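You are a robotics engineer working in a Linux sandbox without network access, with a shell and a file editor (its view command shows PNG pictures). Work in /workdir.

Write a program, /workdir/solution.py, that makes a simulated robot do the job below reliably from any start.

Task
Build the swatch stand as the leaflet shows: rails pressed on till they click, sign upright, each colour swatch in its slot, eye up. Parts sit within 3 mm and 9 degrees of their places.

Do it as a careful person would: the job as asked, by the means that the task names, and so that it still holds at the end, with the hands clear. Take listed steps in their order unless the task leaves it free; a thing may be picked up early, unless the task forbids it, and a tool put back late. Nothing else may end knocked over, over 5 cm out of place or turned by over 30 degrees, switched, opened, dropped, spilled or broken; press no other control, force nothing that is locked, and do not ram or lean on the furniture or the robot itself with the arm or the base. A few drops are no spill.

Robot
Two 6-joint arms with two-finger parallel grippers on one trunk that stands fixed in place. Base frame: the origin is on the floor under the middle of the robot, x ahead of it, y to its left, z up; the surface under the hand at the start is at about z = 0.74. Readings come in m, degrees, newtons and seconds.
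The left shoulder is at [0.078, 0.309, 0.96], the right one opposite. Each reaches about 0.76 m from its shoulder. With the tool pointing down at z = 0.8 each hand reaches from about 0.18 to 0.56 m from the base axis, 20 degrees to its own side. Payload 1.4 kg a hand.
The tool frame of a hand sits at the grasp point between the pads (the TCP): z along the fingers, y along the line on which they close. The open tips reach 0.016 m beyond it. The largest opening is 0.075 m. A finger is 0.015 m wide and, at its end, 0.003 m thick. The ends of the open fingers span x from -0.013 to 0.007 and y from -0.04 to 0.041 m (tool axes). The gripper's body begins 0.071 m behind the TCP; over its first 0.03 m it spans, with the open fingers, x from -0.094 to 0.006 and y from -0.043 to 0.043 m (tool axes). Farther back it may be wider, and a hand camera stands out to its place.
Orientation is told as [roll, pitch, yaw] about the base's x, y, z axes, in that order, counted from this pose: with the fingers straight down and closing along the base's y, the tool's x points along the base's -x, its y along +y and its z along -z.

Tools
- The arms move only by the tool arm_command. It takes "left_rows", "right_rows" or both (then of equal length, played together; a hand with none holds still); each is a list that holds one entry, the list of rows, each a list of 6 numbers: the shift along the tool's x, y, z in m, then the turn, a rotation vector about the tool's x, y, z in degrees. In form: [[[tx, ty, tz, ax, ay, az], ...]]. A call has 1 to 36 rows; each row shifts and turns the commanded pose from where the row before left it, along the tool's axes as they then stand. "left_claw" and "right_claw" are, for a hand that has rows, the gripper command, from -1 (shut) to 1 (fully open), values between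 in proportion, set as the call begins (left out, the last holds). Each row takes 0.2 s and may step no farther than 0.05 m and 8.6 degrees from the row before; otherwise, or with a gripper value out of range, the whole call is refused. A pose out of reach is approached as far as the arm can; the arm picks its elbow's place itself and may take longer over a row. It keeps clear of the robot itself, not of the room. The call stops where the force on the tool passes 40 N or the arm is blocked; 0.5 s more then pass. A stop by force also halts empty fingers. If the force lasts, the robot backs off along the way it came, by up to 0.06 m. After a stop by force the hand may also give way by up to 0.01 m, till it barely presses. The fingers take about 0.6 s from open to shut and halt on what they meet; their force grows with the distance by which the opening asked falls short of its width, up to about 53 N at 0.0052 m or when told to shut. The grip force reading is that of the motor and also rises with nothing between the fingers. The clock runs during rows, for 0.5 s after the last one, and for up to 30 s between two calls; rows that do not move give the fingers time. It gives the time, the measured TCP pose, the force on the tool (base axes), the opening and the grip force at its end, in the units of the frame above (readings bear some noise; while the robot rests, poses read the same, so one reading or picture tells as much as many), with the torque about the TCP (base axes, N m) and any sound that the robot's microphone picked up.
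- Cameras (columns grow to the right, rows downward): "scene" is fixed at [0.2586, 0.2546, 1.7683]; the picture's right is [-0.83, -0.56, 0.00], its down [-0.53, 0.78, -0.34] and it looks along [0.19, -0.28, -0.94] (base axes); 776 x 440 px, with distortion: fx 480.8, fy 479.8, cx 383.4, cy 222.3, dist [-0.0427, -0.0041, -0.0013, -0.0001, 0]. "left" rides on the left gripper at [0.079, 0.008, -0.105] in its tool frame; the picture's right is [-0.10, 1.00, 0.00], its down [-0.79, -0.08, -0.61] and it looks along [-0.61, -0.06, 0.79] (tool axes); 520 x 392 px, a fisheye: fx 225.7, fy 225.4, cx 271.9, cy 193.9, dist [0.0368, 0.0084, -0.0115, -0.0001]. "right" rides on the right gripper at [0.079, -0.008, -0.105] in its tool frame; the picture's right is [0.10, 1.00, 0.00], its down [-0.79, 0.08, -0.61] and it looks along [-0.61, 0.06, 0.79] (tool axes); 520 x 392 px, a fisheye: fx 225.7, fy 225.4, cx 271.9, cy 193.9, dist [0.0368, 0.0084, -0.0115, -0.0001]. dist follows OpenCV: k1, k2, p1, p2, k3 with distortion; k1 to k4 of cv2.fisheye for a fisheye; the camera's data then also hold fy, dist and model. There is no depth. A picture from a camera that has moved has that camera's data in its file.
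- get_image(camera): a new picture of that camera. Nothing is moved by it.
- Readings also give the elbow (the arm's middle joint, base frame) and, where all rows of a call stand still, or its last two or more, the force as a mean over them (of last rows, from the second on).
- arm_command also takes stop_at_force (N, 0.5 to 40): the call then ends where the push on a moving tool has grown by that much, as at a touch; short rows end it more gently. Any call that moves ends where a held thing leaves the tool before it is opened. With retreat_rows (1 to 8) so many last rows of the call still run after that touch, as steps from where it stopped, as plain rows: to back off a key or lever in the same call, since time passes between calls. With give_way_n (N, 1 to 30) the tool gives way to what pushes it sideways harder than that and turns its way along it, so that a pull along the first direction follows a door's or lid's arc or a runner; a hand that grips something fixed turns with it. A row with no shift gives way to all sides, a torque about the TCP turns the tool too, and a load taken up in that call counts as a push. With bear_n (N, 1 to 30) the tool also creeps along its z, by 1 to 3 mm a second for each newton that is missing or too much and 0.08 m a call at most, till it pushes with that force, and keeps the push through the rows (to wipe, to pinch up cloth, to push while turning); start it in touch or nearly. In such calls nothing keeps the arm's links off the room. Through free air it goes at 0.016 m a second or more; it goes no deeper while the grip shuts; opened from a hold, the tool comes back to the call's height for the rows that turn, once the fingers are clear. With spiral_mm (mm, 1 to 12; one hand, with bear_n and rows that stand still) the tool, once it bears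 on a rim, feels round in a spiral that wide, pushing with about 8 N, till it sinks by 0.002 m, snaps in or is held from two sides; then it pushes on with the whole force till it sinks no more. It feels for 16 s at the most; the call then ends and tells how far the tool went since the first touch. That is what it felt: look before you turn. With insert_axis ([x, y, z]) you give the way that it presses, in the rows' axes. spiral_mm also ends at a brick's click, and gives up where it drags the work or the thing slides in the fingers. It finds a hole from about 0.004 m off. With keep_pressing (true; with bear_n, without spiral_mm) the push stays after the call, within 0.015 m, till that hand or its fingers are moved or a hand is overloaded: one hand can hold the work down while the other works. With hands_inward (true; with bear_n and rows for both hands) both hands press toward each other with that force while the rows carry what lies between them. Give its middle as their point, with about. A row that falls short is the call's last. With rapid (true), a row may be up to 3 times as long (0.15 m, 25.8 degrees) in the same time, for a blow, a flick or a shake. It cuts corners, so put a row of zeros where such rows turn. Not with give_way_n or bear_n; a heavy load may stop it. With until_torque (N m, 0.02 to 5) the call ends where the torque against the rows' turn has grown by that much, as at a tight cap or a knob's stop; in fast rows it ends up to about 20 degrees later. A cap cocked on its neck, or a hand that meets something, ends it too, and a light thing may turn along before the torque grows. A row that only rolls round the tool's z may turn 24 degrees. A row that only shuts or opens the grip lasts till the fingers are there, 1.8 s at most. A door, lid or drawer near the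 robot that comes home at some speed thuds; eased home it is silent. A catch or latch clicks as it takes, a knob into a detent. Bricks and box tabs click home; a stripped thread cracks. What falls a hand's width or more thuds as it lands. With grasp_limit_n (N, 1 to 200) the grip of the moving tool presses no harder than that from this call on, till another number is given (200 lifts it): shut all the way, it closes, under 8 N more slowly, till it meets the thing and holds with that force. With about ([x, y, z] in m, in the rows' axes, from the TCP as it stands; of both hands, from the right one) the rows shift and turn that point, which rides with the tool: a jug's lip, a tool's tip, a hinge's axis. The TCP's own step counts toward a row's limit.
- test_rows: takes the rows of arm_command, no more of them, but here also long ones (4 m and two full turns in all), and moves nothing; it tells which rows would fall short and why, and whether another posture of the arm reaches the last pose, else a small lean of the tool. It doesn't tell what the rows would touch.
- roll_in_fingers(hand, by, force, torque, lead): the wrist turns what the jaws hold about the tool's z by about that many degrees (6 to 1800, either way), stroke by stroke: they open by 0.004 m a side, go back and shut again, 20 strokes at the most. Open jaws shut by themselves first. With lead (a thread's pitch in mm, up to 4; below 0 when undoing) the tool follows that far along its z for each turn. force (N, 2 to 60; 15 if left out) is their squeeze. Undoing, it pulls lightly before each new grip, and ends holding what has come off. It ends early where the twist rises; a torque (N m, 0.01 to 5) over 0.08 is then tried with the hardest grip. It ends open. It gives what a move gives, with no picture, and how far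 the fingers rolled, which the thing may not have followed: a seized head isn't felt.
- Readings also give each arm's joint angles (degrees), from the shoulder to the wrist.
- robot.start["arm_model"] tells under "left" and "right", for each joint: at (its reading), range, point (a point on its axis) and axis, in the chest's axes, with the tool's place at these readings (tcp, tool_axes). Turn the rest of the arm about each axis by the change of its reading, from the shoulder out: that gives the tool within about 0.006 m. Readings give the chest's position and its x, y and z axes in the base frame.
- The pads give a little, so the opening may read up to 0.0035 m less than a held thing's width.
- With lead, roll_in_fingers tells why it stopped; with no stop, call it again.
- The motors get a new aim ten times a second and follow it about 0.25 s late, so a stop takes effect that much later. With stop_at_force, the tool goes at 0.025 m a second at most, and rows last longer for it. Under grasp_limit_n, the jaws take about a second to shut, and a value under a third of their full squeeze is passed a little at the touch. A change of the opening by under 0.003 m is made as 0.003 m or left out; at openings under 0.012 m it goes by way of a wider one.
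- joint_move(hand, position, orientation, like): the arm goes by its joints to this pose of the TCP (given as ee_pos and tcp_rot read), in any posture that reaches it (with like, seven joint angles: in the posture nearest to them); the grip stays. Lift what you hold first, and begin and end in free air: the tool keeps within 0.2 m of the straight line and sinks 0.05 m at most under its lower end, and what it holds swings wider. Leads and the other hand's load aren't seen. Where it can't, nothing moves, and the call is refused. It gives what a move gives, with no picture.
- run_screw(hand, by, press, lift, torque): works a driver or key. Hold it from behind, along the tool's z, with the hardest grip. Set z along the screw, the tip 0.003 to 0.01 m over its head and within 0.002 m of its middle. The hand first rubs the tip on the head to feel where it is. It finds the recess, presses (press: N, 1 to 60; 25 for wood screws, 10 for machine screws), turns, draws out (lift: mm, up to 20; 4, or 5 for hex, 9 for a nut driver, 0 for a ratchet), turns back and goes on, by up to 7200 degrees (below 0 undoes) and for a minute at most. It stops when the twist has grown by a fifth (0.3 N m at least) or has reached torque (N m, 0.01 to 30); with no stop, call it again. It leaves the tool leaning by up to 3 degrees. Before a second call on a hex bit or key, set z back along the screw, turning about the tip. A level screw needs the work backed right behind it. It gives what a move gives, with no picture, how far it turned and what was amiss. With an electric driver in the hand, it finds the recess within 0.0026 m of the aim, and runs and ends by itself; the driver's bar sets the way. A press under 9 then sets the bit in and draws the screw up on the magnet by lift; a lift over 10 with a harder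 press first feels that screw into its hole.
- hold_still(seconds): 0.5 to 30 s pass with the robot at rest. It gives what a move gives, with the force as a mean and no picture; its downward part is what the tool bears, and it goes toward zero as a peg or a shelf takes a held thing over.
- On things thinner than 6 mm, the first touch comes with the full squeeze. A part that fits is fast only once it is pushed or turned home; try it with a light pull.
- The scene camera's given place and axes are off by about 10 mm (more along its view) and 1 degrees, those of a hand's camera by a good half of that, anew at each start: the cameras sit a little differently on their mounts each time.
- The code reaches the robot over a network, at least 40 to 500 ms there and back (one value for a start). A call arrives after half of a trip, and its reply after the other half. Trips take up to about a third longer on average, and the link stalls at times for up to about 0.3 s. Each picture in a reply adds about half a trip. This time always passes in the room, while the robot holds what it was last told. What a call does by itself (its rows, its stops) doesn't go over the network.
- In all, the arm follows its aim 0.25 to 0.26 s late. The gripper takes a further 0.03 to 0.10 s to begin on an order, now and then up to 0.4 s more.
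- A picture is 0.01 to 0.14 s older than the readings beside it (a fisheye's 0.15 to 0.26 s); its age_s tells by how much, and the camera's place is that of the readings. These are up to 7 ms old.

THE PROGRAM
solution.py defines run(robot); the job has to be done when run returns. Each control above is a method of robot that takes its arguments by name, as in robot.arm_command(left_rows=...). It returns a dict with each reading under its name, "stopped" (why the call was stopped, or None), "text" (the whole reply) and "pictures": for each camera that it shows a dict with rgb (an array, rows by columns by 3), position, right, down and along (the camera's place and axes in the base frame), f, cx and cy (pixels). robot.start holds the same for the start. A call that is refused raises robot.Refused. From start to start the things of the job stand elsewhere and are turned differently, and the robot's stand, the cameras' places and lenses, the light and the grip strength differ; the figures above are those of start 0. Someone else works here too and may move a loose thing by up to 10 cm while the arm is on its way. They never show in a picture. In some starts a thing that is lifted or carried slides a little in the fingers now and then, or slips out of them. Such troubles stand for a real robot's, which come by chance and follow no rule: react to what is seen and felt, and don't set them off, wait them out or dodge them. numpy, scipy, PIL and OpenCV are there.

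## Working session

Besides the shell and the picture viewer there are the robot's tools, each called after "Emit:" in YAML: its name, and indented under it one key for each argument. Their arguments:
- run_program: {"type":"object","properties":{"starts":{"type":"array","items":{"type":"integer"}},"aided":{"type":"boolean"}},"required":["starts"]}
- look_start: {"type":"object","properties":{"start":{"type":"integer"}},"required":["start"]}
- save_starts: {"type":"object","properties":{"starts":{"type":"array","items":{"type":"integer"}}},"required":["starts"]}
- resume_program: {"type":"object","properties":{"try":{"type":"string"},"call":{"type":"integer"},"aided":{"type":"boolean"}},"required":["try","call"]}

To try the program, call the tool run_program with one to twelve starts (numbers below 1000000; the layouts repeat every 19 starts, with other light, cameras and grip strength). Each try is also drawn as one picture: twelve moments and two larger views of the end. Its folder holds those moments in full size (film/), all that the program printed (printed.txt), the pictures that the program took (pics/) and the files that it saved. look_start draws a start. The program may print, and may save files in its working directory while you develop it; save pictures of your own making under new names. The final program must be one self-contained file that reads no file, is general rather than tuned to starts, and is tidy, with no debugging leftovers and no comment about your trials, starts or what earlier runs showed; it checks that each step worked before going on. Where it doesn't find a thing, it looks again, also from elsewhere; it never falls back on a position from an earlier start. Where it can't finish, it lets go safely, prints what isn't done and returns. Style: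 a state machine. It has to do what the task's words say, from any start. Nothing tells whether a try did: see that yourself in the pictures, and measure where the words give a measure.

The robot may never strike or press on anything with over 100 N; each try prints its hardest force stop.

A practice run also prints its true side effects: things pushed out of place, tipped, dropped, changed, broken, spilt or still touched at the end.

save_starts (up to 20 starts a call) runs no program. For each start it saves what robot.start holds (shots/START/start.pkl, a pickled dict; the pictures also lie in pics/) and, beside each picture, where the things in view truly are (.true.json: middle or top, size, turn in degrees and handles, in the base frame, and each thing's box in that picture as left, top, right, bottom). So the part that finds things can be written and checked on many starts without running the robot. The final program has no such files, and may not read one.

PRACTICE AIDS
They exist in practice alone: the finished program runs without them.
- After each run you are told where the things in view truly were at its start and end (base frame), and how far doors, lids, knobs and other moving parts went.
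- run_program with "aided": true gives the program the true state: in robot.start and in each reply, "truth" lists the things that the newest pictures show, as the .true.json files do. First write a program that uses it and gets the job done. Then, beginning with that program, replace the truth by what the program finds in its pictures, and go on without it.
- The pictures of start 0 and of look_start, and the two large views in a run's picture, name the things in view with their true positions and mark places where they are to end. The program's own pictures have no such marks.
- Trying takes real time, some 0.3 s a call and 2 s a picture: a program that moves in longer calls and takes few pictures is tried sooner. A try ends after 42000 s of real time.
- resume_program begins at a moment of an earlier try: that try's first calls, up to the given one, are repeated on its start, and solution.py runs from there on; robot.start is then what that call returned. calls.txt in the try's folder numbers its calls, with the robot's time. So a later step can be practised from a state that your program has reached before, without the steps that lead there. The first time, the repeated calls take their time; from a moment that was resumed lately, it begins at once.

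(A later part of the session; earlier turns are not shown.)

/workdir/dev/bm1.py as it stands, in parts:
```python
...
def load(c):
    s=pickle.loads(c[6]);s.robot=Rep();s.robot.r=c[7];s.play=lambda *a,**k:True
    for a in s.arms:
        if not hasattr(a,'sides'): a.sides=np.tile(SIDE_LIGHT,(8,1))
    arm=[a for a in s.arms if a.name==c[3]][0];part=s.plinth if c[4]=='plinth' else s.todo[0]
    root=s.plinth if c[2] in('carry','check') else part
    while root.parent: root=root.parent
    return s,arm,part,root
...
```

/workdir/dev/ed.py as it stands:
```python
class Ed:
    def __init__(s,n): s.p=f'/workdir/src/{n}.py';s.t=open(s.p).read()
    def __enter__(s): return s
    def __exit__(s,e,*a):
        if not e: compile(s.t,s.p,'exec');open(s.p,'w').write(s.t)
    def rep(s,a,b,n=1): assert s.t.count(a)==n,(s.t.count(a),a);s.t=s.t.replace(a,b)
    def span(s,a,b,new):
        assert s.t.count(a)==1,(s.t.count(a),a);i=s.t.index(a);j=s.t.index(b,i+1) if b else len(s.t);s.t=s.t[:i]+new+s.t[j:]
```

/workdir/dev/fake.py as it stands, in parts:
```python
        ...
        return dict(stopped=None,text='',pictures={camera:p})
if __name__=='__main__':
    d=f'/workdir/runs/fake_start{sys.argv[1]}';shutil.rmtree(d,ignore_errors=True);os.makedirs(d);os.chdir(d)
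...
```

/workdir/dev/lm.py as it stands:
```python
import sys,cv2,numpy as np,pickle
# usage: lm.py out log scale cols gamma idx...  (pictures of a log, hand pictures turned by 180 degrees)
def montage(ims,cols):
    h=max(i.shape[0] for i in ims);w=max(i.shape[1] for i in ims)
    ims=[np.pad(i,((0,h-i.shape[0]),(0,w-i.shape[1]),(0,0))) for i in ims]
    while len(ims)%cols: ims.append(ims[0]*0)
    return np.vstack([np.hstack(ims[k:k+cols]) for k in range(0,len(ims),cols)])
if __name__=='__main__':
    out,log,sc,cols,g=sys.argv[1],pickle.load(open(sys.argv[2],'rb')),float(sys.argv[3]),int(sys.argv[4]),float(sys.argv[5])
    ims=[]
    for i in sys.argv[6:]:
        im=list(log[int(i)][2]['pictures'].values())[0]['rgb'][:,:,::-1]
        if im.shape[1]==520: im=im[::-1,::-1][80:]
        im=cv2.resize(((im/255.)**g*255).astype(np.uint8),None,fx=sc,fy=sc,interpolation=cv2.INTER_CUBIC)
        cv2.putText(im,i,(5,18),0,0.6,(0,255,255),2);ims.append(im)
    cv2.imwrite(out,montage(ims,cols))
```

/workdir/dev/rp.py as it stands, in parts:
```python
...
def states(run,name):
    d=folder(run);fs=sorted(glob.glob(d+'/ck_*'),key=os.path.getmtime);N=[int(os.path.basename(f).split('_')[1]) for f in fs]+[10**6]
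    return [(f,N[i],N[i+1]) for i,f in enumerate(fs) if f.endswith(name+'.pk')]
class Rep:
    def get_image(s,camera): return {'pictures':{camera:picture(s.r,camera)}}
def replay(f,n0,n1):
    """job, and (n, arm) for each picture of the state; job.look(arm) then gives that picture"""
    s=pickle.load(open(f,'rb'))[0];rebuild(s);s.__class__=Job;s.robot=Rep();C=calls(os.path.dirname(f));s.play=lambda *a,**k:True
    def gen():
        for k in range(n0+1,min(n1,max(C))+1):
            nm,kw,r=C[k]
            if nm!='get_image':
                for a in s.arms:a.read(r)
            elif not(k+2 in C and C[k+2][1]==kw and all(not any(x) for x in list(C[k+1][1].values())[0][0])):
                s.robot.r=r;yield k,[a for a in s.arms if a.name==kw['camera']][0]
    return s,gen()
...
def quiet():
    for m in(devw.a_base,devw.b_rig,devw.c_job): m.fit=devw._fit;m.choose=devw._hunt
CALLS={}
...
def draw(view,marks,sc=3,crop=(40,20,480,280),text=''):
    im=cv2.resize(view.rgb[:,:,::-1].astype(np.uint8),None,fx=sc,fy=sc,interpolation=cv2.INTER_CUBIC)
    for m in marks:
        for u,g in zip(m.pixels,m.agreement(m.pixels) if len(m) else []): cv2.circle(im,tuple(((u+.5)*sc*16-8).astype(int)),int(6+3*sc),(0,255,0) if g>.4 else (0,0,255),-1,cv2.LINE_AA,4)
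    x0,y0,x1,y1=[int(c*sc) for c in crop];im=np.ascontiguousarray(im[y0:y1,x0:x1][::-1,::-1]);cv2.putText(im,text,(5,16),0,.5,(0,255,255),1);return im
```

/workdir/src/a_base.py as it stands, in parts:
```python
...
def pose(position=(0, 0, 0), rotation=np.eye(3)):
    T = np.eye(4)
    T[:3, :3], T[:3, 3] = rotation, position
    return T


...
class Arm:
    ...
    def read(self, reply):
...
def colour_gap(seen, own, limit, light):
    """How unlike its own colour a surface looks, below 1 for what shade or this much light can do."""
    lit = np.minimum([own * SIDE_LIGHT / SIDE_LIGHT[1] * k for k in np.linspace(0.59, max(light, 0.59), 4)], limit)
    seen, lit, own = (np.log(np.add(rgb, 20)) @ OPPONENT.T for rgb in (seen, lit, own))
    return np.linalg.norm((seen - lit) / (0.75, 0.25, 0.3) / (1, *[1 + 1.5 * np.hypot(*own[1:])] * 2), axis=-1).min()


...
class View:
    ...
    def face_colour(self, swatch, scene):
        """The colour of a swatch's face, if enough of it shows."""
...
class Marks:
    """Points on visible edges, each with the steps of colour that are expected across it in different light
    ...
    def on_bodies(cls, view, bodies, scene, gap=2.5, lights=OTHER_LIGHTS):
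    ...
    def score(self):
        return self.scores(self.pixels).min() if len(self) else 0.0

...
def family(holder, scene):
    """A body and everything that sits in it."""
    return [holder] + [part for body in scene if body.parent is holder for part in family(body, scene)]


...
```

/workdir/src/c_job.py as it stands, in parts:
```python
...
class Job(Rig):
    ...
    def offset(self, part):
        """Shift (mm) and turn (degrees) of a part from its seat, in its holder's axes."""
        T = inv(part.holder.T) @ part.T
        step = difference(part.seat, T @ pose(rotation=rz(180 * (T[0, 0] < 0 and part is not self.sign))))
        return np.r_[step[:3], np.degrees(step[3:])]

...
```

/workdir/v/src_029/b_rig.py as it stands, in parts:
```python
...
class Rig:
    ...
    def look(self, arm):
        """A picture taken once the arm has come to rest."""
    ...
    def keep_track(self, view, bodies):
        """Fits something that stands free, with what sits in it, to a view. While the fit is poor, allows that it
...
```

View /workdir/v/a.png

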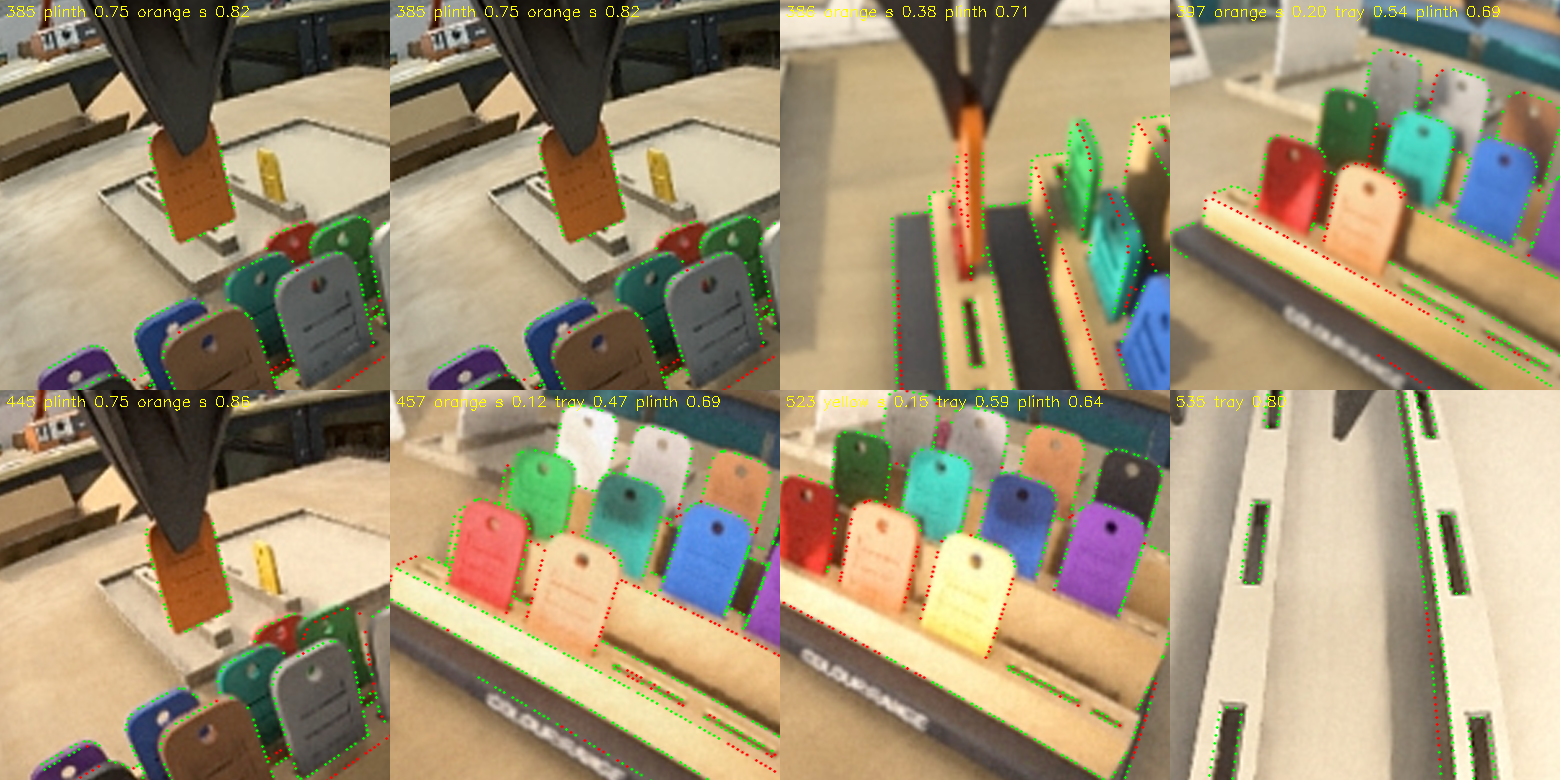

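```bash
cd /workdir; grep -n "grey swatch\|white swatch" runs/031_start235/say.txt | sed -n '/see 5[34]/p' | head; grep -n "see 78[0-4]\|see 77[0-9] wh" runs/031_start245/say.txt | head; grep "TROUBLE\|# left" runs/031_start245/say.txt | sed -n '20,75p' | cut -c1-90 | tr '\n' ';' | sed 's/  */ /g' | cut -c1-2600; head -60 runs/031_start245/say.txt | grep "#\|hunt" | cut -c1-420
```

```text
1013:   see 538 white swatch 0.74 OK 14 d [-0.  0. -1.] [ 0.3 -0.3  0.1]
1032:   see 544 grey swatch 0.31 FAIL 37 d [0. 0. 0.] [0. 0. 0.]
1626:   see 782 tray 0.85 OK 671 d [-0.3 -0.9  0.8] [-0.   0.1 -0.5]
 # left 0.0 [-0. -0. 0. 0. 0. 0.]; # TROUBLE the yellow swatch is not in its place; # left 0.63 [-0.3 -0.1 0. -0.6 0.2 0.3]; # left 0.77 [ 0.4 0. -0.1 0.8 0.1 0.2]; # left 0.82 [-0.8 -0. -1.4 -0.9 0. 0.4]; # left 0.7 [ 0.6 0.1 -6.1 -5.5 1.9 -0.3]; # TROUBLE the white swatch has left its place; # left 0.77 [ 0.3 0.1 0.4 -1.4 0.3 -0.1]; # left 0.86 [-0.4 0.1 -2.1 1. -0.7 -1. ]; # left 0.89 [ 0.3 0. -1. 2.2 -0.7 0.1]; # left 0.82 [ 0.5 0.1 0.4 -0.1 0.2 0. ]; # left 0.78 [-0.1 -0.1 -0.9 2.5 -0. 0.2]; # left 0.88 [-0.2 0.1 -2.6 -0.3 -1.1 -0.3]; # left 0.52 [-0.3 -0. -0.9 1.4 -0.1 -0.4]; # left 0.85 [-0.6 0.1 -1.1 -0.9 0.2 0.4]; # left 0.9 [ 0.1 0.1 -0.5 -5.8 0.6 -0.6]; # left 0.9 [-0.4 -0.1 -1.6 1.6 -1.2 0.1]; # left 0.0 [-0. -0. 0. 0. 0. 0.]; # TROUBLE the yellow swatch has left its place; # TROUBLE the arm was stopped on its way; # TROUBLE the yellow swatch is not where it was; # left 0.78 [ 0.3 0. -0.5 0.2 -0.1 0.3]; # left 0.86 [-0.5 0.1 -2.4 -0.1 -1. -0.9]; # left 0.9 [ 0.1 0. -1.3 2.3 -0.8 -0. ]; # left 0.69 [ 0.3 0.1 -0.6 -0.8 -0.6 -0.2]; # left 0.77 [-0.2 -0.1 -0.9 2.7 0.1 -0.1]; # left 0.87 [-0.3 0.1 -2.7 -0.5 -1.4 -0.4]; # left 0.54 [-0.3 -0.1 -0.7 2.8 0.6 -0.2]; # left 0.83 [-0.6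 0. -0.9 -0.7 0.2 0.4]; # left 0.88 [ 0. 0.2 -0.5 -6.4 0.5 -0.6]; # left 0.91 [-0.6 -0. -1.9 0.8 -1.2 -0.1]; # left 0.0 [-0. 0. 0. 0. 0. 0.]; # TROUBLE the yellow swatch has left its place; # TROUBLE the yellow swatch has moved; # TROUBLE the yellow swatch is not where it was; # left 0.0 [-0. -0. -0. 0. 0. 0.]; # TROUBLE the yellow swatch is not in its place; # TROUBLE the yellow swatch is not to be seen; # left 0.41 [ 0.7 0.1 0.6 0.3 1.2 -0.3]; # left 0.87 [-0.4 0.1 -1.9 1.1 -1. -0.8]; # left 0.89 [ 0. -0. -1. 2.5 -0.8 0.2]; # left 0.74 [ 0. 0. -0.5 -0.3 0.1 -0. ]; # left 0.73 [-0.1 -0.1 -0.6 2.8 0.1 0.1]; # left 0.89 [-0.2 0. -2.2 0.6 -1.3 -0.3]; # left 0.52 [-0.2 -0.1 -0.4 3.5 0.4 -0. ]; # left 0.83 [-0.5 0. -1. -1. 0.2 0.4]; # left 0.88 [ 0.2 0.1 -0.3 -5.2 0.7 -0.2]; # left 0.91 [-0.6 -0. -1.6 1.1 -1.2 0.1]; # left 0.0 [-0. -0. 0. 0. 0. 0.]; # TROUBLE the yellow swatch has left its place; # TROUBLE the yellow swatch has moved; # TROUBLE the yellow swatch has moved; # left 0.0 [-0. 0. 0. 0. 0. 0.]; # TROUBLE the yellow swatch is not in its place; # left 0.0 [-0. -0. 0. 0. 0. 0.]; # TROUBLE the yellow swatch is not in its place;
   hunt 12 tray 1.1 [526.2 297.5 740. ] -1.1 up [0. 0. 1.]
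  # ['grey ', 'blue ', 'purpl', 'yello', 'teal ', 'orang'] [[84.0, 83.0, 78.0], [39.0, 59.0, 104.0], [74.0, 46.0, 95.0], [106.0, 99.0, 29.0], [32.0, 99.0, 93.0], [131.0, 78.0, 35.0]]
  # ['grey ', 'blue ', 'purpl', 'yello', 'teal ', 'orang'] [[94.0, 91.0, 87.0], [43.0, 66.0, 117.0], [79.0, 50.0, 101.0], [124.0, 115.0, 32.0], [30.0, 96.0, 90.0], [128.0, 78.0, 34.0]]
   hunt 19 tray 1.15 [ 518.4 -298.1  740. ] 2.78 up [-0.  0.  1.]
  # ['grey ', 'blue ', 'purpl', 'yello', 'teal ', 'orang', 'red s', 'brown', 'green', 'black', 'white', 'pink '] [[131.0, 38.0, 30.0], [102.0, 68.0, 44.0], [42.0, 92.0, 48.0], [43.0, 38.0, 33.0], [130.0, 134.0, 124.0], [144.0, 80.0, 100.0]]
  # ['grey ', 'blue ', 'purpl', 'yello', 'teal ', 'orang', 'red s', 'brown', 'green', 'black', 'white', 'pink '] [[146.0, 42.0, 33.0], [102.0, 68.0, 44.0], [47.0, 103.0, 54.0], [37.0, 33.0, 28.0], [135.0, 138.0, 129.0], [142.0, 79.0, 99.0]]
  # sign [np.float64(0.12971753254532814), np.float64(1.9160245642942542)]
   hunt 24 low rail 0.34 [548.8 302.7 743.4] -91.78 up [-0.  0.  1.]
   hunt 24 low rail 0.39 [536.8 296.6 755. ] -92.05 up [ 1. -0.  0.]
   hunt 24 low rail 0.34 [552.9 298.2 754.8] -91.75 up [-1.  0. -0.]
   hunt 24 low rail 0.42 [ 523.7 -302.   755.2] -87.73 up [1. 0. 0.]
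   hunt 24 low rail 0.41 [ 539.6 -299.6  755.3] -87.51 up [-1. -0. -0.]
   hunt 24 middle rail 0.74 [ 507.4 -300.9  755.4] -87.56 up [1. 0. 0.]
   hunt 24 middle rail 0.72 [ 539.4 -302.3  755.4] -87.91 up [-1. -0. -0.]
   hunt 24 high rail 0.39 [611.4 323.8 742.4] -89.23 up [ 0. -0.  1.]
   hunt 24 high rail 0.51 [ 491.7 -302.9  755.3] -87.74 up [1. 0. 0.]
   hunt 24 high rail 0.5 [ 539.6 -302.3  755.3] -87.87 up [-1. -0.  0.]
  # [(186, 'l', [549.0, 303.0, 743.0]), (88, 'l', [537.0, 297.0, 755.0]), (71, 'l', [553.0, 298.0, 755.0]), (75, 'l', [524.0, -302.0, 755.0]), (72, 'l', [540.0, -300.0, 755.0]), (248, 'm', [507.0, -301.0, 755.0]), (249, 'm', [539.0, -302.0, 755.0]), (57, 'h', [611.0, 324.0, 742.0]), (106, 'h', [492.0, -303.0, 755.0]), (103, 'h', [540.0, -302.0, 755.0])]
   hunt 24 middle rail 0.74 [ 539.3 -300.2  755.6] -87.64 up [-1. -0. -0.]
   hunt 24 low rail 0.34 [549.1 302.4 742.8] -91.85 up [-0.  0.  1.]
   hunt 26 plinth 0.85 [441.5   8.2 739.7] -79.71 up [-0.  0.  1.]
```

```bash
cd /workdir; python3 dev/pv.py 031_start245 1.25 3 20,0,500,340 -12 -14 -17 c85 031_start235 544 031_start245 782; cp v/a.png v/b.png; python3 dev/pv.py 031_start235 3.5 3 c70 544 538 031_start245 782; python3 -c "
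import cv2,numpy as np
a=cv2.imread('v/b.png')[:430];b=cv2.imread('v/a.png');w=max(a.shape[1],b.shape[1]);p=lambda i:np.pad(i,((0,0),(0,w-i.shape[1]),(0,0)));cv2.imwrite('v/a.png',np.vstack([p(a),p(b)]))"
```

```text
(no output)
```

View /workdir/v/a.png

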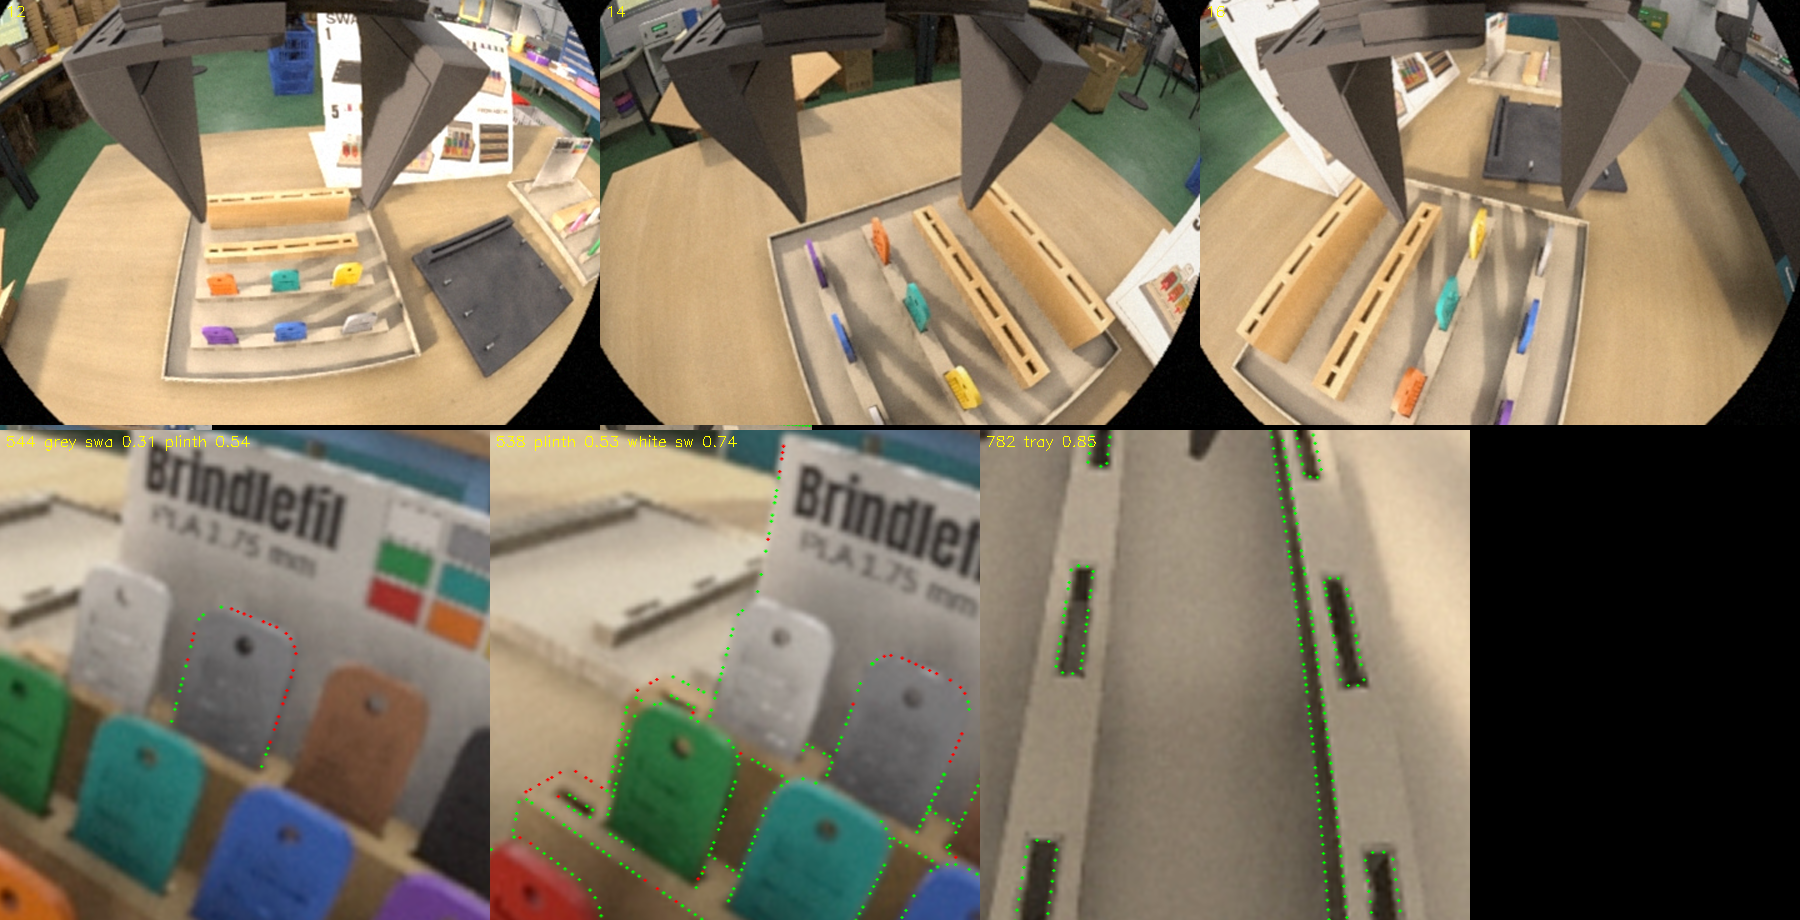

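```bash
cd /workdir; cat dev/cn0.py; cat dev/cn3.py; head -40 runs/031_start245/say.txt | cut -c1-130 | grep -v "#\|hunt"
```

```text
"""replays the finding of the trays; keeps the views"""
from rp import *
quiet()
class Play:
    def __init__(s,d):
        s.C=calls(d);s.n=0;s.start=None
class J(Job):
    def play(s,arm,*a,**k):
        s.n+=1;nm,kw,r=s.C[s.n];assert nm=='arm_command',s.n
        for e in s.arms:e.read(r)
        return True
    def move(s,arm,*a,**k): return s.play(arm)
    def get_image(s,camera): s.n+=1;return {'pictures':{camera:picture(s.C[s.n][2],camera)}}
out={}
for run in sys.argv[2:]:
    d=folder(run);f=glob.glob(d+'/ck_*_find_trays.pk')[0];s=pickle.load(open(f,'rb'))[0];rebuild(s);s.__class__=J;s.C=calls(d);s.robot=s;s.n=int(os.path.basename(f).split('_')[1])
    for a in s.arms: a.sides=np.tile(SIDE_LIGHT,(8,1))
    try: s.find_trays()
    except Exception as e: print(run,repr(e));continue
    print(run,[w.name[:3] for w in s.swatches],[len(v) for v in s.views.values()],flush=True)
    s.C=s.robot=None;s.__class__=Job;out[run]=s;CALLS.clear()
pickle.dump(out,open(sys.argv[1],'wb'))
from rp import *
import time
quiet()
for run,s in pickle.load(open(sys.argv[1],'rb')).items():
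    T0=[t.T for t in s.trays.values()];L=[];s.note=lambda *a:L.append(a);t=time.time();s.find_parts()
    print(run[-3:],round(time.time()-t),[(r.name[0],*r.T[:3,3].round().astype(int).tolist()) for r in s.rails.values()],[r.name for r in s.lost],[(t.T-T)[:2,3].round(1).tolist() for t,T in zip(s.trays.values(),T0)],flush=True)
== 0 calibrate t 0.0 cpu 0.45
   1 l to [310. 330. 900.] err [-0.5  2.2 -0.8] [ 0.7 -0.   0.1] F [-0. -0.  2.] op 75.0
   2 l play  [309.5 332.2 899.2] F [0.7, -1.0, 2.4] op 75.0  
   see 3 left 0.62 OK 128 d [0. 0. 0.] [0. 0. 0.]
   4 l play  [308.9 332.3 898.5] F [-0.8, 0.7, 0.3] op 30.2  
   see 5 left 0.6 OK 128 d [0. 0. 0.] [0. 0. 0.]
   6 r to [ 310. -330.  900.] err [ 0.6 -1.6 -1.9] [-0.2 -0.  -0.1] F [2. 0. 1.] op 75.0
   7 r play  [ 310.6 -331.6  898.1] F [1.7, 0.2, 1.5] op 75.0  
   see 8 right 0.67 OK 128 d [0. 0. 0.] [0. 0. 0.]
   9 r play  [ 310.2 -332.1  899. ] F [1.7, -0.3, 0.5] op 29.5  
   see 10 right 0.64 OK 128 d [0. 0. 0.] [0. 0. 0.]
== 10 find_trays t 13.6 cpu 0.71
   11 l to [430. 300. 970.] err [-0.1 -0.7  0.8] [ 0.3  0.4 -0.2] F [-3. -0. -1.] op 74.7
   see 12 tray+ 0.65 OK 861 d [0.1 0.4 0. ] [-0.6 -0.2 -0.1]
   13 l to [479.7 312.  890. ] err [-1.3  1.2  0.8] [-0.  -0.   0.3] F [-2. -1. -1.] op 74.7
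   see 14 tray+ 0.63 OK 362 d [-0.4  1.7 -5.6] [0.2 0.  0.5]
   15 l to [471.3 292.5 890.1] err [-0.1 -1.5 -5.5] [-0.2  0.5 -0.1] F [1. 0. 0.] op 74.7
   see 16 tray+ 0.65 OK 632 d [ 6.  -0.1 -1.1] [ 0.1 -0.8 -0. ]
   17 l to [330. 340. 930.] err [-0.9  0.5  0.1] [ 0.1 -0.2  0.3] F [2. 1. 1.] op 74.7
   18 r to [ 430. -300.  970.] err [-2.3  1.8  1.3] [ 0.1  0.4 -0.1] F [-1. -0. -1.] op 75.0
   see 19 tray+ 0.72 OK 789 d [-0.  -0.2  0. ] [0.2 0.  0.1]
   20 r to [ 473.1 -292.   890. ] err [0.5 2.6 0.1] [0.4 0.1 0.3] F [-1.  0. -0.] op 75.0
   see 21 tray+ 0.73 OK 485 d [3.2 0.9 0.5] [ 1.  -0.3 -0.2]
   22 r to [ 474.6 -315.5  890. ] err [-0.5 -1.9  1. ] [-0.1 -0.2 -0.3] F [ 2.  0. -0.] op 75.0
   see 23 tray+ 0.66 OK 534 d [-1.   0.4  0. ] [-0.2  0.1  0. ]
   24 r to [ 330. -340.  930.] err [ 1.   0.  -0.2] [ 0.1 -0.   0.1] F [ 2. -0.  0.] op 75.0
== 24 find_parts t 61.0 cpu 5.29
```

```bash
cd /workdir; export OMP_NUM_THREADS=1; python3 dev/cn0.py /tmp/s245.pk 031_start245; cat > dev/cn5.py <<'E'
from rp import *
quiet()
s=pickle.load(open('/tmp/s245.pk','rb'))['031_start245'];tray=s.trays[s.arms[0]];V=s.views[tray];ims=[]
lo,hi=s.rails['low'],s.rails['high']
lo.put(None,tray.T@pose((35,0,4),rz(-90)),ON_LEVEL);hi.put(None,tray.T@pose((95,0,4),rz(-90)),ON_LEVEL)
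sc=s.scene+[lo,hi]
for v in V:
    M=[Marks.on_bodies(v,family(tray,s.scene),sc),Marks.on_bodies(v,[lo],sc),Marks.on_bodies(v,[hi],sc)];print([round(m.score(),2) for m in M],v.sides[:,1])
    ims.append(draw(v,M,2,(110,0,430,220)))
cv2.imwrite('v/a.png',montage(ims,3))
E
python3 dev/cn5.py
```

```text
031_start245 ['gre', 'blu', 'pur', 'yel', 'tea', 'ora', 'red', 'bro', 'gre', 'bla', 'whi', 'pin'] [3, 3]
[np.float64(0.65), np.float64(0.38), np.float64(0.36)] [0.59 0.59 0.59 0.59 0.59 0.59 0.59 0.59]
[np.float64(0.62), np.float64(0.07), np.float64(0.01)] [0.59 0.59 0.59 0.59 0.97 0.59 1.   0.59]
[np.float64(0.52), np.float64(0.04), np.float64(0.03)] [0.59 0.59 0.87 0.59 1.17 0.59 1.   0.59]
```

View /workdir/v/a.png

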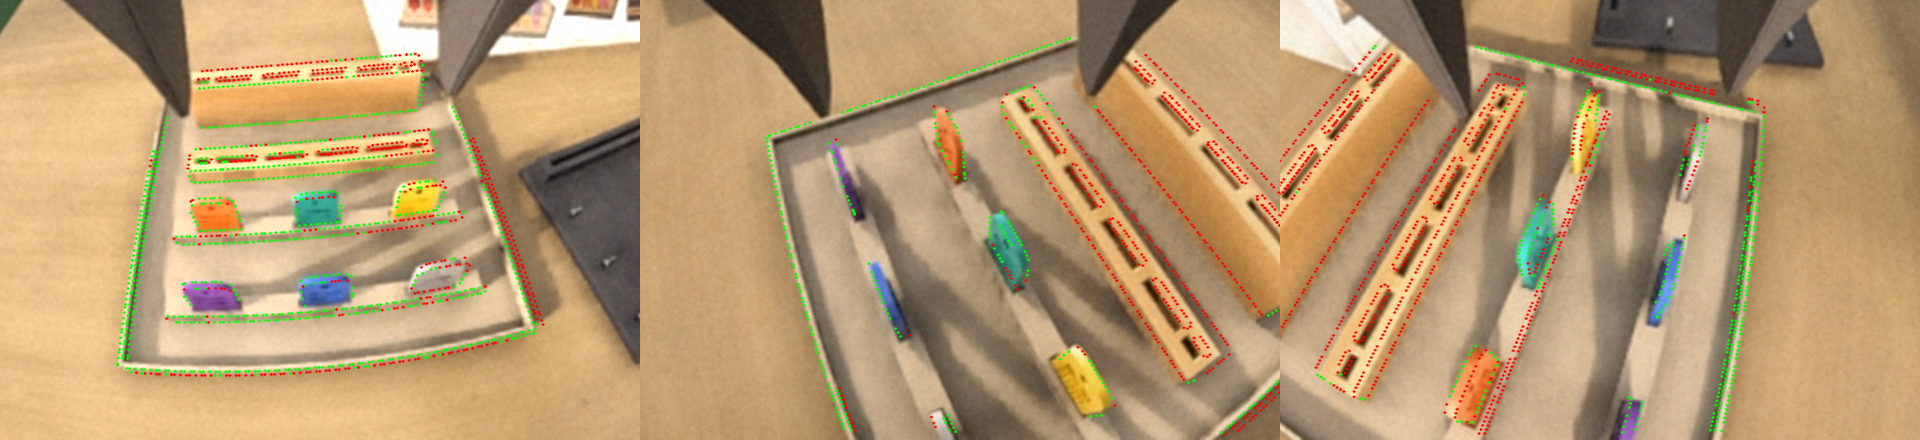

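```bash
cd /workdir; export OMP_NUM_THREADS=1; cat > dev/ck0.py <<'E'
"""collects the check pictures, with the plinth already fitted: ck0.py out runs..."""
from rp import *
import time;time.sleep=lambda t:None
quiet();out=[]
def keep(s,run,k,arm,part,kind):
    rb=s.robot;s.robot=None;out.append((run[-3:],k,kind,pickle.dumps((s,arm,part)),rb.r['pictures'][arm.name]));s.robot=rb
for d in sys.argv[2:]:
  run=d.split('/')[-1]
  for name in('check','inspect'):
    for st in states(run,name)[:(16 if name=='check' else 1)]:
        s,gen=replay(*st)
        if name=='check':
            if s.todo[0].kind=='rail' or s.troubles: continue
            parts=[s.todo[0]]
        else: parts=sorted((p for p in s.done if p.kind!='rail'),key=lambda p:p.seat[0,3])
        for part,(k,arm) in zip(parts,gen):
            part.put(part.holder,part.seat,LET_GO);v=s.look(arm)
            try: s.keep_track(v,[b for b in family(s.plinth,s.scene) if b is not part])
            except Trouble as t: print(run,k,t)
            keep(s,run,k,arm,part,name)
            s.see(v,part)
  CALLS.clear()
pickle.dump(out,open(sys.argv[1],'wb'));print(len(out))
E
time (python3 dev/ck0.py v/ckA.pk runs/029* & python3 dev/ck0.py v/ckB.pk runs/031*; wait); ls -la v/ck*.pk
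```

```text
Traceback (most recent call last):
  File "/workdir/dev/ck0.py", line 20, in <module>
    keep(s,run,k,arm,part,name)
    ~~~~^^^^^^^^^^^^^^^^^^^^^^^
  File "/workdir/dev/ck0.py", line 6, in keep
    rb=s.robot;s.robot=None;out.append((run[-3:],k,kind,pickle.dumps((s,arm,part)),rb.r['pictures'][arm.name]));s.robot=rb
                                                        ~~~~~~~~~~~~^^^^^^^^^^^^^^
AttributeError: Can't get local object 'replay.<locals>.<lambda>'
Traceback (most recent call last):
  File "/workdir/dev/ck0.py", line 20, in <module>
    keep(s,run,k,arm,part,name)
    ~~~~^^^^^^^^^^^^^^^^^^^^^^^
  File "/workdir/dev/ck0.py", line 6, in keep
    rb=s.robot;s.robot=None;out.append((run[-3:],k,kind,pickle.dumps((s,arm,part)),rb.r['pictures'][arm.name]));s.robot=rb
                                                        ~~~~~~~~~~~~^^^^^^^^^^^^^^
AttributeError: Can't get local object 'replay.<locals>.<lambda>'

real	0m0.851s
user	0m1.462s
sys	0m0.152s
ls: cannot access 'v/ck*.pk': No such file or directory
```

```bash
cd /workdir; export OMP_NUM_THREADS=1; python3 - <<'E'
t=open('dev/rp.py').read()
t=t.replace("s.play=lambda *a,**k:True","s.play=yes").replace("class Rep:","def yes(*a,**k): return True\nclass Rep:")
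open('dev/rp.py','w').write(t)
t=open('dev/ck0.py').read()
t=t.replace("pickle.dumps((s,arm,part))","zlib.compress(pickle.dumps((s,arm,part)),1)").replace("import time;","import zlib,time;")
open('dev/ck0.py','w').write(t)
E
time (python3 dev/ck0.py v/ckA.pk runs/029* & python3 dev/ck0.py v/ckB.pk runs/031*; wait); ls -la v/ck*.pk
cat > dev/ck1.py <<'E'
"""scores the in-place check on the collected pictures, and on empty slots"""
from rp import *
import zlib,time;time.sleep=lambda t:None
quiet()
def load(c):
    s,arm,part=pickle.loads(zlib.decompress(c[3]));s.robot=Rep();s.robot.r={'pictures':{arm.name:c[4]}};return s,arm,part
if __name__=='__main__':
  R=[]
  for c in pickle.load(open(sys.argv[1],'rb')):
    s,arm,part=load(c);v=s.look(arm);col=v.face_colour(part,s.scene) if part.kind=='swatch' else None
    q=s.see(v,part,need=0.01);row=[c[0],c[1],c[2],part.name,q,s.offset(part),part in v.tints,col,v.gain,v.sides.max(),len(Marks.on_bodies(v,[part],s.scene)),None]
    if c[2]=='check' and len(s.todo)>1 and s.todo[1].kind=='swatch':
        p=s.todo[1];p.put(p.holder,p.seat,LET_GO);v=s.look(arm);col=v.face_colour(p,s.scene);row[-1]=(p.name,s.see(v,p,need=0.01),p in v.tints,col)
    R.append(row)
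  pickle.dump(R,open(sys.argv[1]+'.res','wb'))
E
cat > dev/ck2.py <<'E'
import pickle,numpy as np
np.set_printoptions(precision=0,suppress=True)
R=sum((pickle.load(open(f'/workdir/v/ck{x}.pk.res','rb')) for x in 'AB'),[])
q=np.array([r[4] for r in R]);print(len(R),'pos percentiles',np.percentile(q,[1,3,10,50]).round(2).tolist())
for r in R:
    if r[4]<0.55 or abs(r[5][2])>3.5: print(*r[:2],r[2][0],r[3][:6],round(r[4],2),'z',round(r[5][2],1),'tint',r[6],r[7],'n',r[10],'lim',255*r[8],round(r[9],2))
N=[(r,r[-1]) for r in R if r[-1]];print(len(N),'neg',np.percentile([n[1] for r,n in N],[50,90,99,100]).round(2).tolist(),'tinted',sum(n[2] for r,n in N))
print([(r[0],r[1],n[0][:5],round(float(n[1]),2),n[2]) for r,n in N if n[1]>0.35])
print('untinted',[(r[0],r[1],r[3][:3]) for r in R if not r[6] and r[3]!='sign'])
E
time (python3 dev/ck1.py v/ckA.pk & python3 dev/ck1.py v/ckB.pk; wait); python3 dev/ck2.py
```

```text
310
272
-rw-r--r-- 1 agent agent 112004841 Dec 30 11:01 v/ckA.pk
-rw-r--r-- 1 agent agent  98222500 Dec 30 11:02 v/ckB.pk
582 pos percentiles [0.57, 0.67, 0.75, 0.87]
229 539 i grey s 0.5 z -1.7 tint True [112. 113. 109.] n 33 lim [237. 217. 204.] 0.78
234 504 i white  0.48 z -1.0 tint True [134. 133. 130.] n 14 lim [232. 257. 281.] 0.64
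242 521 i grey s 0.55 z -1.2 tint True [108. 108. 109.] n 33 lim [276. 278. 291.] 0.81
243 397 c orange 0.21 z 0.9 tint False [247. 196. 148.] n 25 lim [254. 265. 286.] 1.0
245 523 c yellow 0.14 z 1.0 tint False [221. 238. 173.] n 37 lim [222. 245. 276.] 0.99
245 785 i white  0.71 z -6.1 tint True [210. 227. 252.] n 11 lim [212. 234. 262.] 1.08
261 neg [0.05, 0.21, 0.39, 0.49] tinted 38
[('220', 192, 'grey ', 0.37, True), ('226', 186, 'grey ', 0.4, True), ('229', 175, 'grey ', 0.47, True), ('238', 163, 'grey ', 0.39, True), ('239', 174, 'grey ', 0.49, True)]
untinted [('243', 397, 'ora'), ('245', 523, 'yel')]
real	3m13.373s
user	5m49.759s
sys	0m3.168s

real	0m29.319s
user	0m54.452s
sys	0m0.399s
```

```bash
cd /workdir; export OMP_NUM_THREADS=1; cat > /tmp/e.py <<'E'
from ed import Ed
with Ed('a_base') as e:
    e.span('def colour_gap(','    seen, lit, own =','''def colour_gap(seen, own, limit, light):
    """How unlike its own colour a surface looks, below 1 for what shade or this much light can do.
    Near the camera's limit, colours wash out."""
    lit = np.outer(np.linspace(0.59, max(light, 0.59), 6), own * SIDE_LIGHT / SIDE_LIGHT[1])
    washed = np.clip(0.8 * ((lit / limit).max(1, keepdims=True) - 0.8), 0, 0.6)
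    lit = np.minimum(lit, limit) * (1 - washed) + limit * washed
''')
E
PYTHONPATH=dev python3 /tmp/e.py; (python3 dev/ck1.py v/ckA.pk & python3 dev/ck1.py v/ckB.pk; wait); python3 dev/ck2.py; python3 - <<'E'
import pickle
for r in pickle.load(open('/workdir/v/ckB.pk.res','rb')):
    if r[0] in('235','245','243') and (r[2]=='inspect' or 'ora' in r[3] or 'yel' in r[3]): print(r[0],r[1],r[3][:5],round(r[4],2),end='; ')
E
sed -n '/== 535 inspect/,/TROUBLE/p' runs/031_start235/say.txt | cut -c1-120
```

```text
582 pos percentiles [0.6, 0.67, 0.75, 0.87]
229 539 i grey s 0.5 z -1.7 tint True [112. 113. 109.] n 33 lim [237. 217. 204.] 0.78
234 504 i white  0.48 z -1.0 tint True [134. 133. 130.] n 14 lim [232. 257. 281.] 0.64
242 521 i grey s 0.55 z -1.2 tint True [108. 108. 109.] n 33 lim [276. 278. 291.] 0.81
245 785 i white  0.71 z -6.1 tint True [210. 227. 252.] n 11 lim [212. 234. 262.] 1.08
261 neg [0.06, 0.24, 0.49, 0.61] tinted 72
[('220', 192, 'grey ', 0.37, True), ('221', 429, 'orang', 0.48, True), ('222', 378, 'orang', 0.58, True), ('226', 186, 'grey ', 0.4, True), ('229', 175, 'grey ', 0.47, True), ('231', 413, 'orang', 0.61, True), ('238', 163, 'grey ', 0.39, True), ('239', 174, 'grey ', 0.49, True)]
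untinted []
235 417 orang 0.89; 235 445 yello 0.88; 235 538 white 0.65; 235 540 green 0.88; 235 542 red s 0.89; 235 544 grey  0.56; 243 397 orang 0.79; 245 457 orang 0.62; 245 523 yello 0.84; 245 785 white 0.71; == 535 inspect t 1387.5 cpu 102.96
   536 r to [ 330. -340.  930.] err [ 1.4 -0.9  3.1] [-0.2  0.1 -0.1] F [2. 0. 0.] op 35.9
   537 l to [431.2 120.7 860.4] err [-3.  -0.1 -0.3] [0.1 0.2 0.3] F [-2.  2.  0.] op 0.0
   see 538 plinth+ 0.52 OK 881 d [-1.1 -0.1 -0. ] [-0.1  0.1 -0.2]
   see 538 plinth+ 0.52 OK 881 d [-1.1 -0.1 -0. ] [-0.1  0.1 -0.2]
   see 538 plinth+ 0.53 OK 874 d [-1.1 -0.3 -0. ] [-0.2  0.1 -0.2]
   hunt 538 plinth 0.52 [344.   -1.7 741.3] -179.27 up [0. 0. 1.]
   see 538 white swatch 0.74 OK 14 d [-0.  0. -1.] [ 0.3 -0.3  0.1]
  # left 0.74 [ 0.  -0.  -1.  -0.3  0.3  0.1]
   539 l to [430.1 168.6 844.4] err [ 1.  -0.7  0.2] [-0.   0.1 -0.2] F [ 2. -2. -0.] op 0.0
   see 540 plinth+ 0.5 OK 808 d [-0.5  0.2  0.2] [-0.   0.  -0.1]
   see 540 plinth+ 0.49 OK 804 d [-0.5  0.3  0.3] [-0.1  0.  -0.1]
   see 540 plinth+ 0.5 OK 798 d [-0.5 -0.   0.3] [-0.3 -0.  -0.1]
   see 540 green swatch 0.88 OK 32 d [ 0.6 -0.3 -1.5] [ 3.7  1.3 -1.3]
  # left 0.88 [-0.6  0.2 -1.4 -3.7 -1.2 -1.2]
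   541 l to [429.3 216.7 828.3] err [ 0.3  0.2 -0.5] [-0.5 -0.2 -0.1] F [ 2. -1.  0.] op 0.0
   see 542 tray 0.75 OK 634 d [ 0.1  0.  -0.2] [ 0.  0. -0.]
   see 542 plinth+ 0.55 OK 653 d [-0.4  0.4 -0.2] [ 0.  -0.  -0.1]
   see 542 plinth+ 0.56 OK 670 d [-0.5  0.6 -0.2] [ 0. -0. -0.]
   see 542 red swatch 0.89 OK 34 d [ 0.  -0.2 -1.6] [ 1.6  1.2 -0.3]
  # left 0.89 [-0.   0.1 -1.6 -1.6 -1.1 -0.3]
   543 l to [390.6 120.4 860.7] err [-0.5 -0.7 -1. ] [ 0.2  0.3 -0.4] F [ 0.  0. -1.] op 0.0
   see 544 plinth+ 0.53 OK 1146 d [-0.1 -1.   0.4] [-0.2  0.   0. ]
   see 544 plinth+ 0.54 OK 1146 d [-0.1 -1.   0.4] [-0.1  0.1 -0. ]
   see 544 plinth+ 0.53 OK 1138 d [-0.1 -1.1  0.4] [-0.2  0.1 -0. ]
   hunt 544 plinth 0.54 [344.5  -2.  741.4] -179.19 up [0. 0. 1.]
   see 544 grey swatch 0.31 FAIL 37 d [0. 0. 0.] [0. 0. 0.]
  # left 0.0 [-0.  0.  0.  0.  0.  0.]
  # TROUBLE the grey swatch has left its place
```

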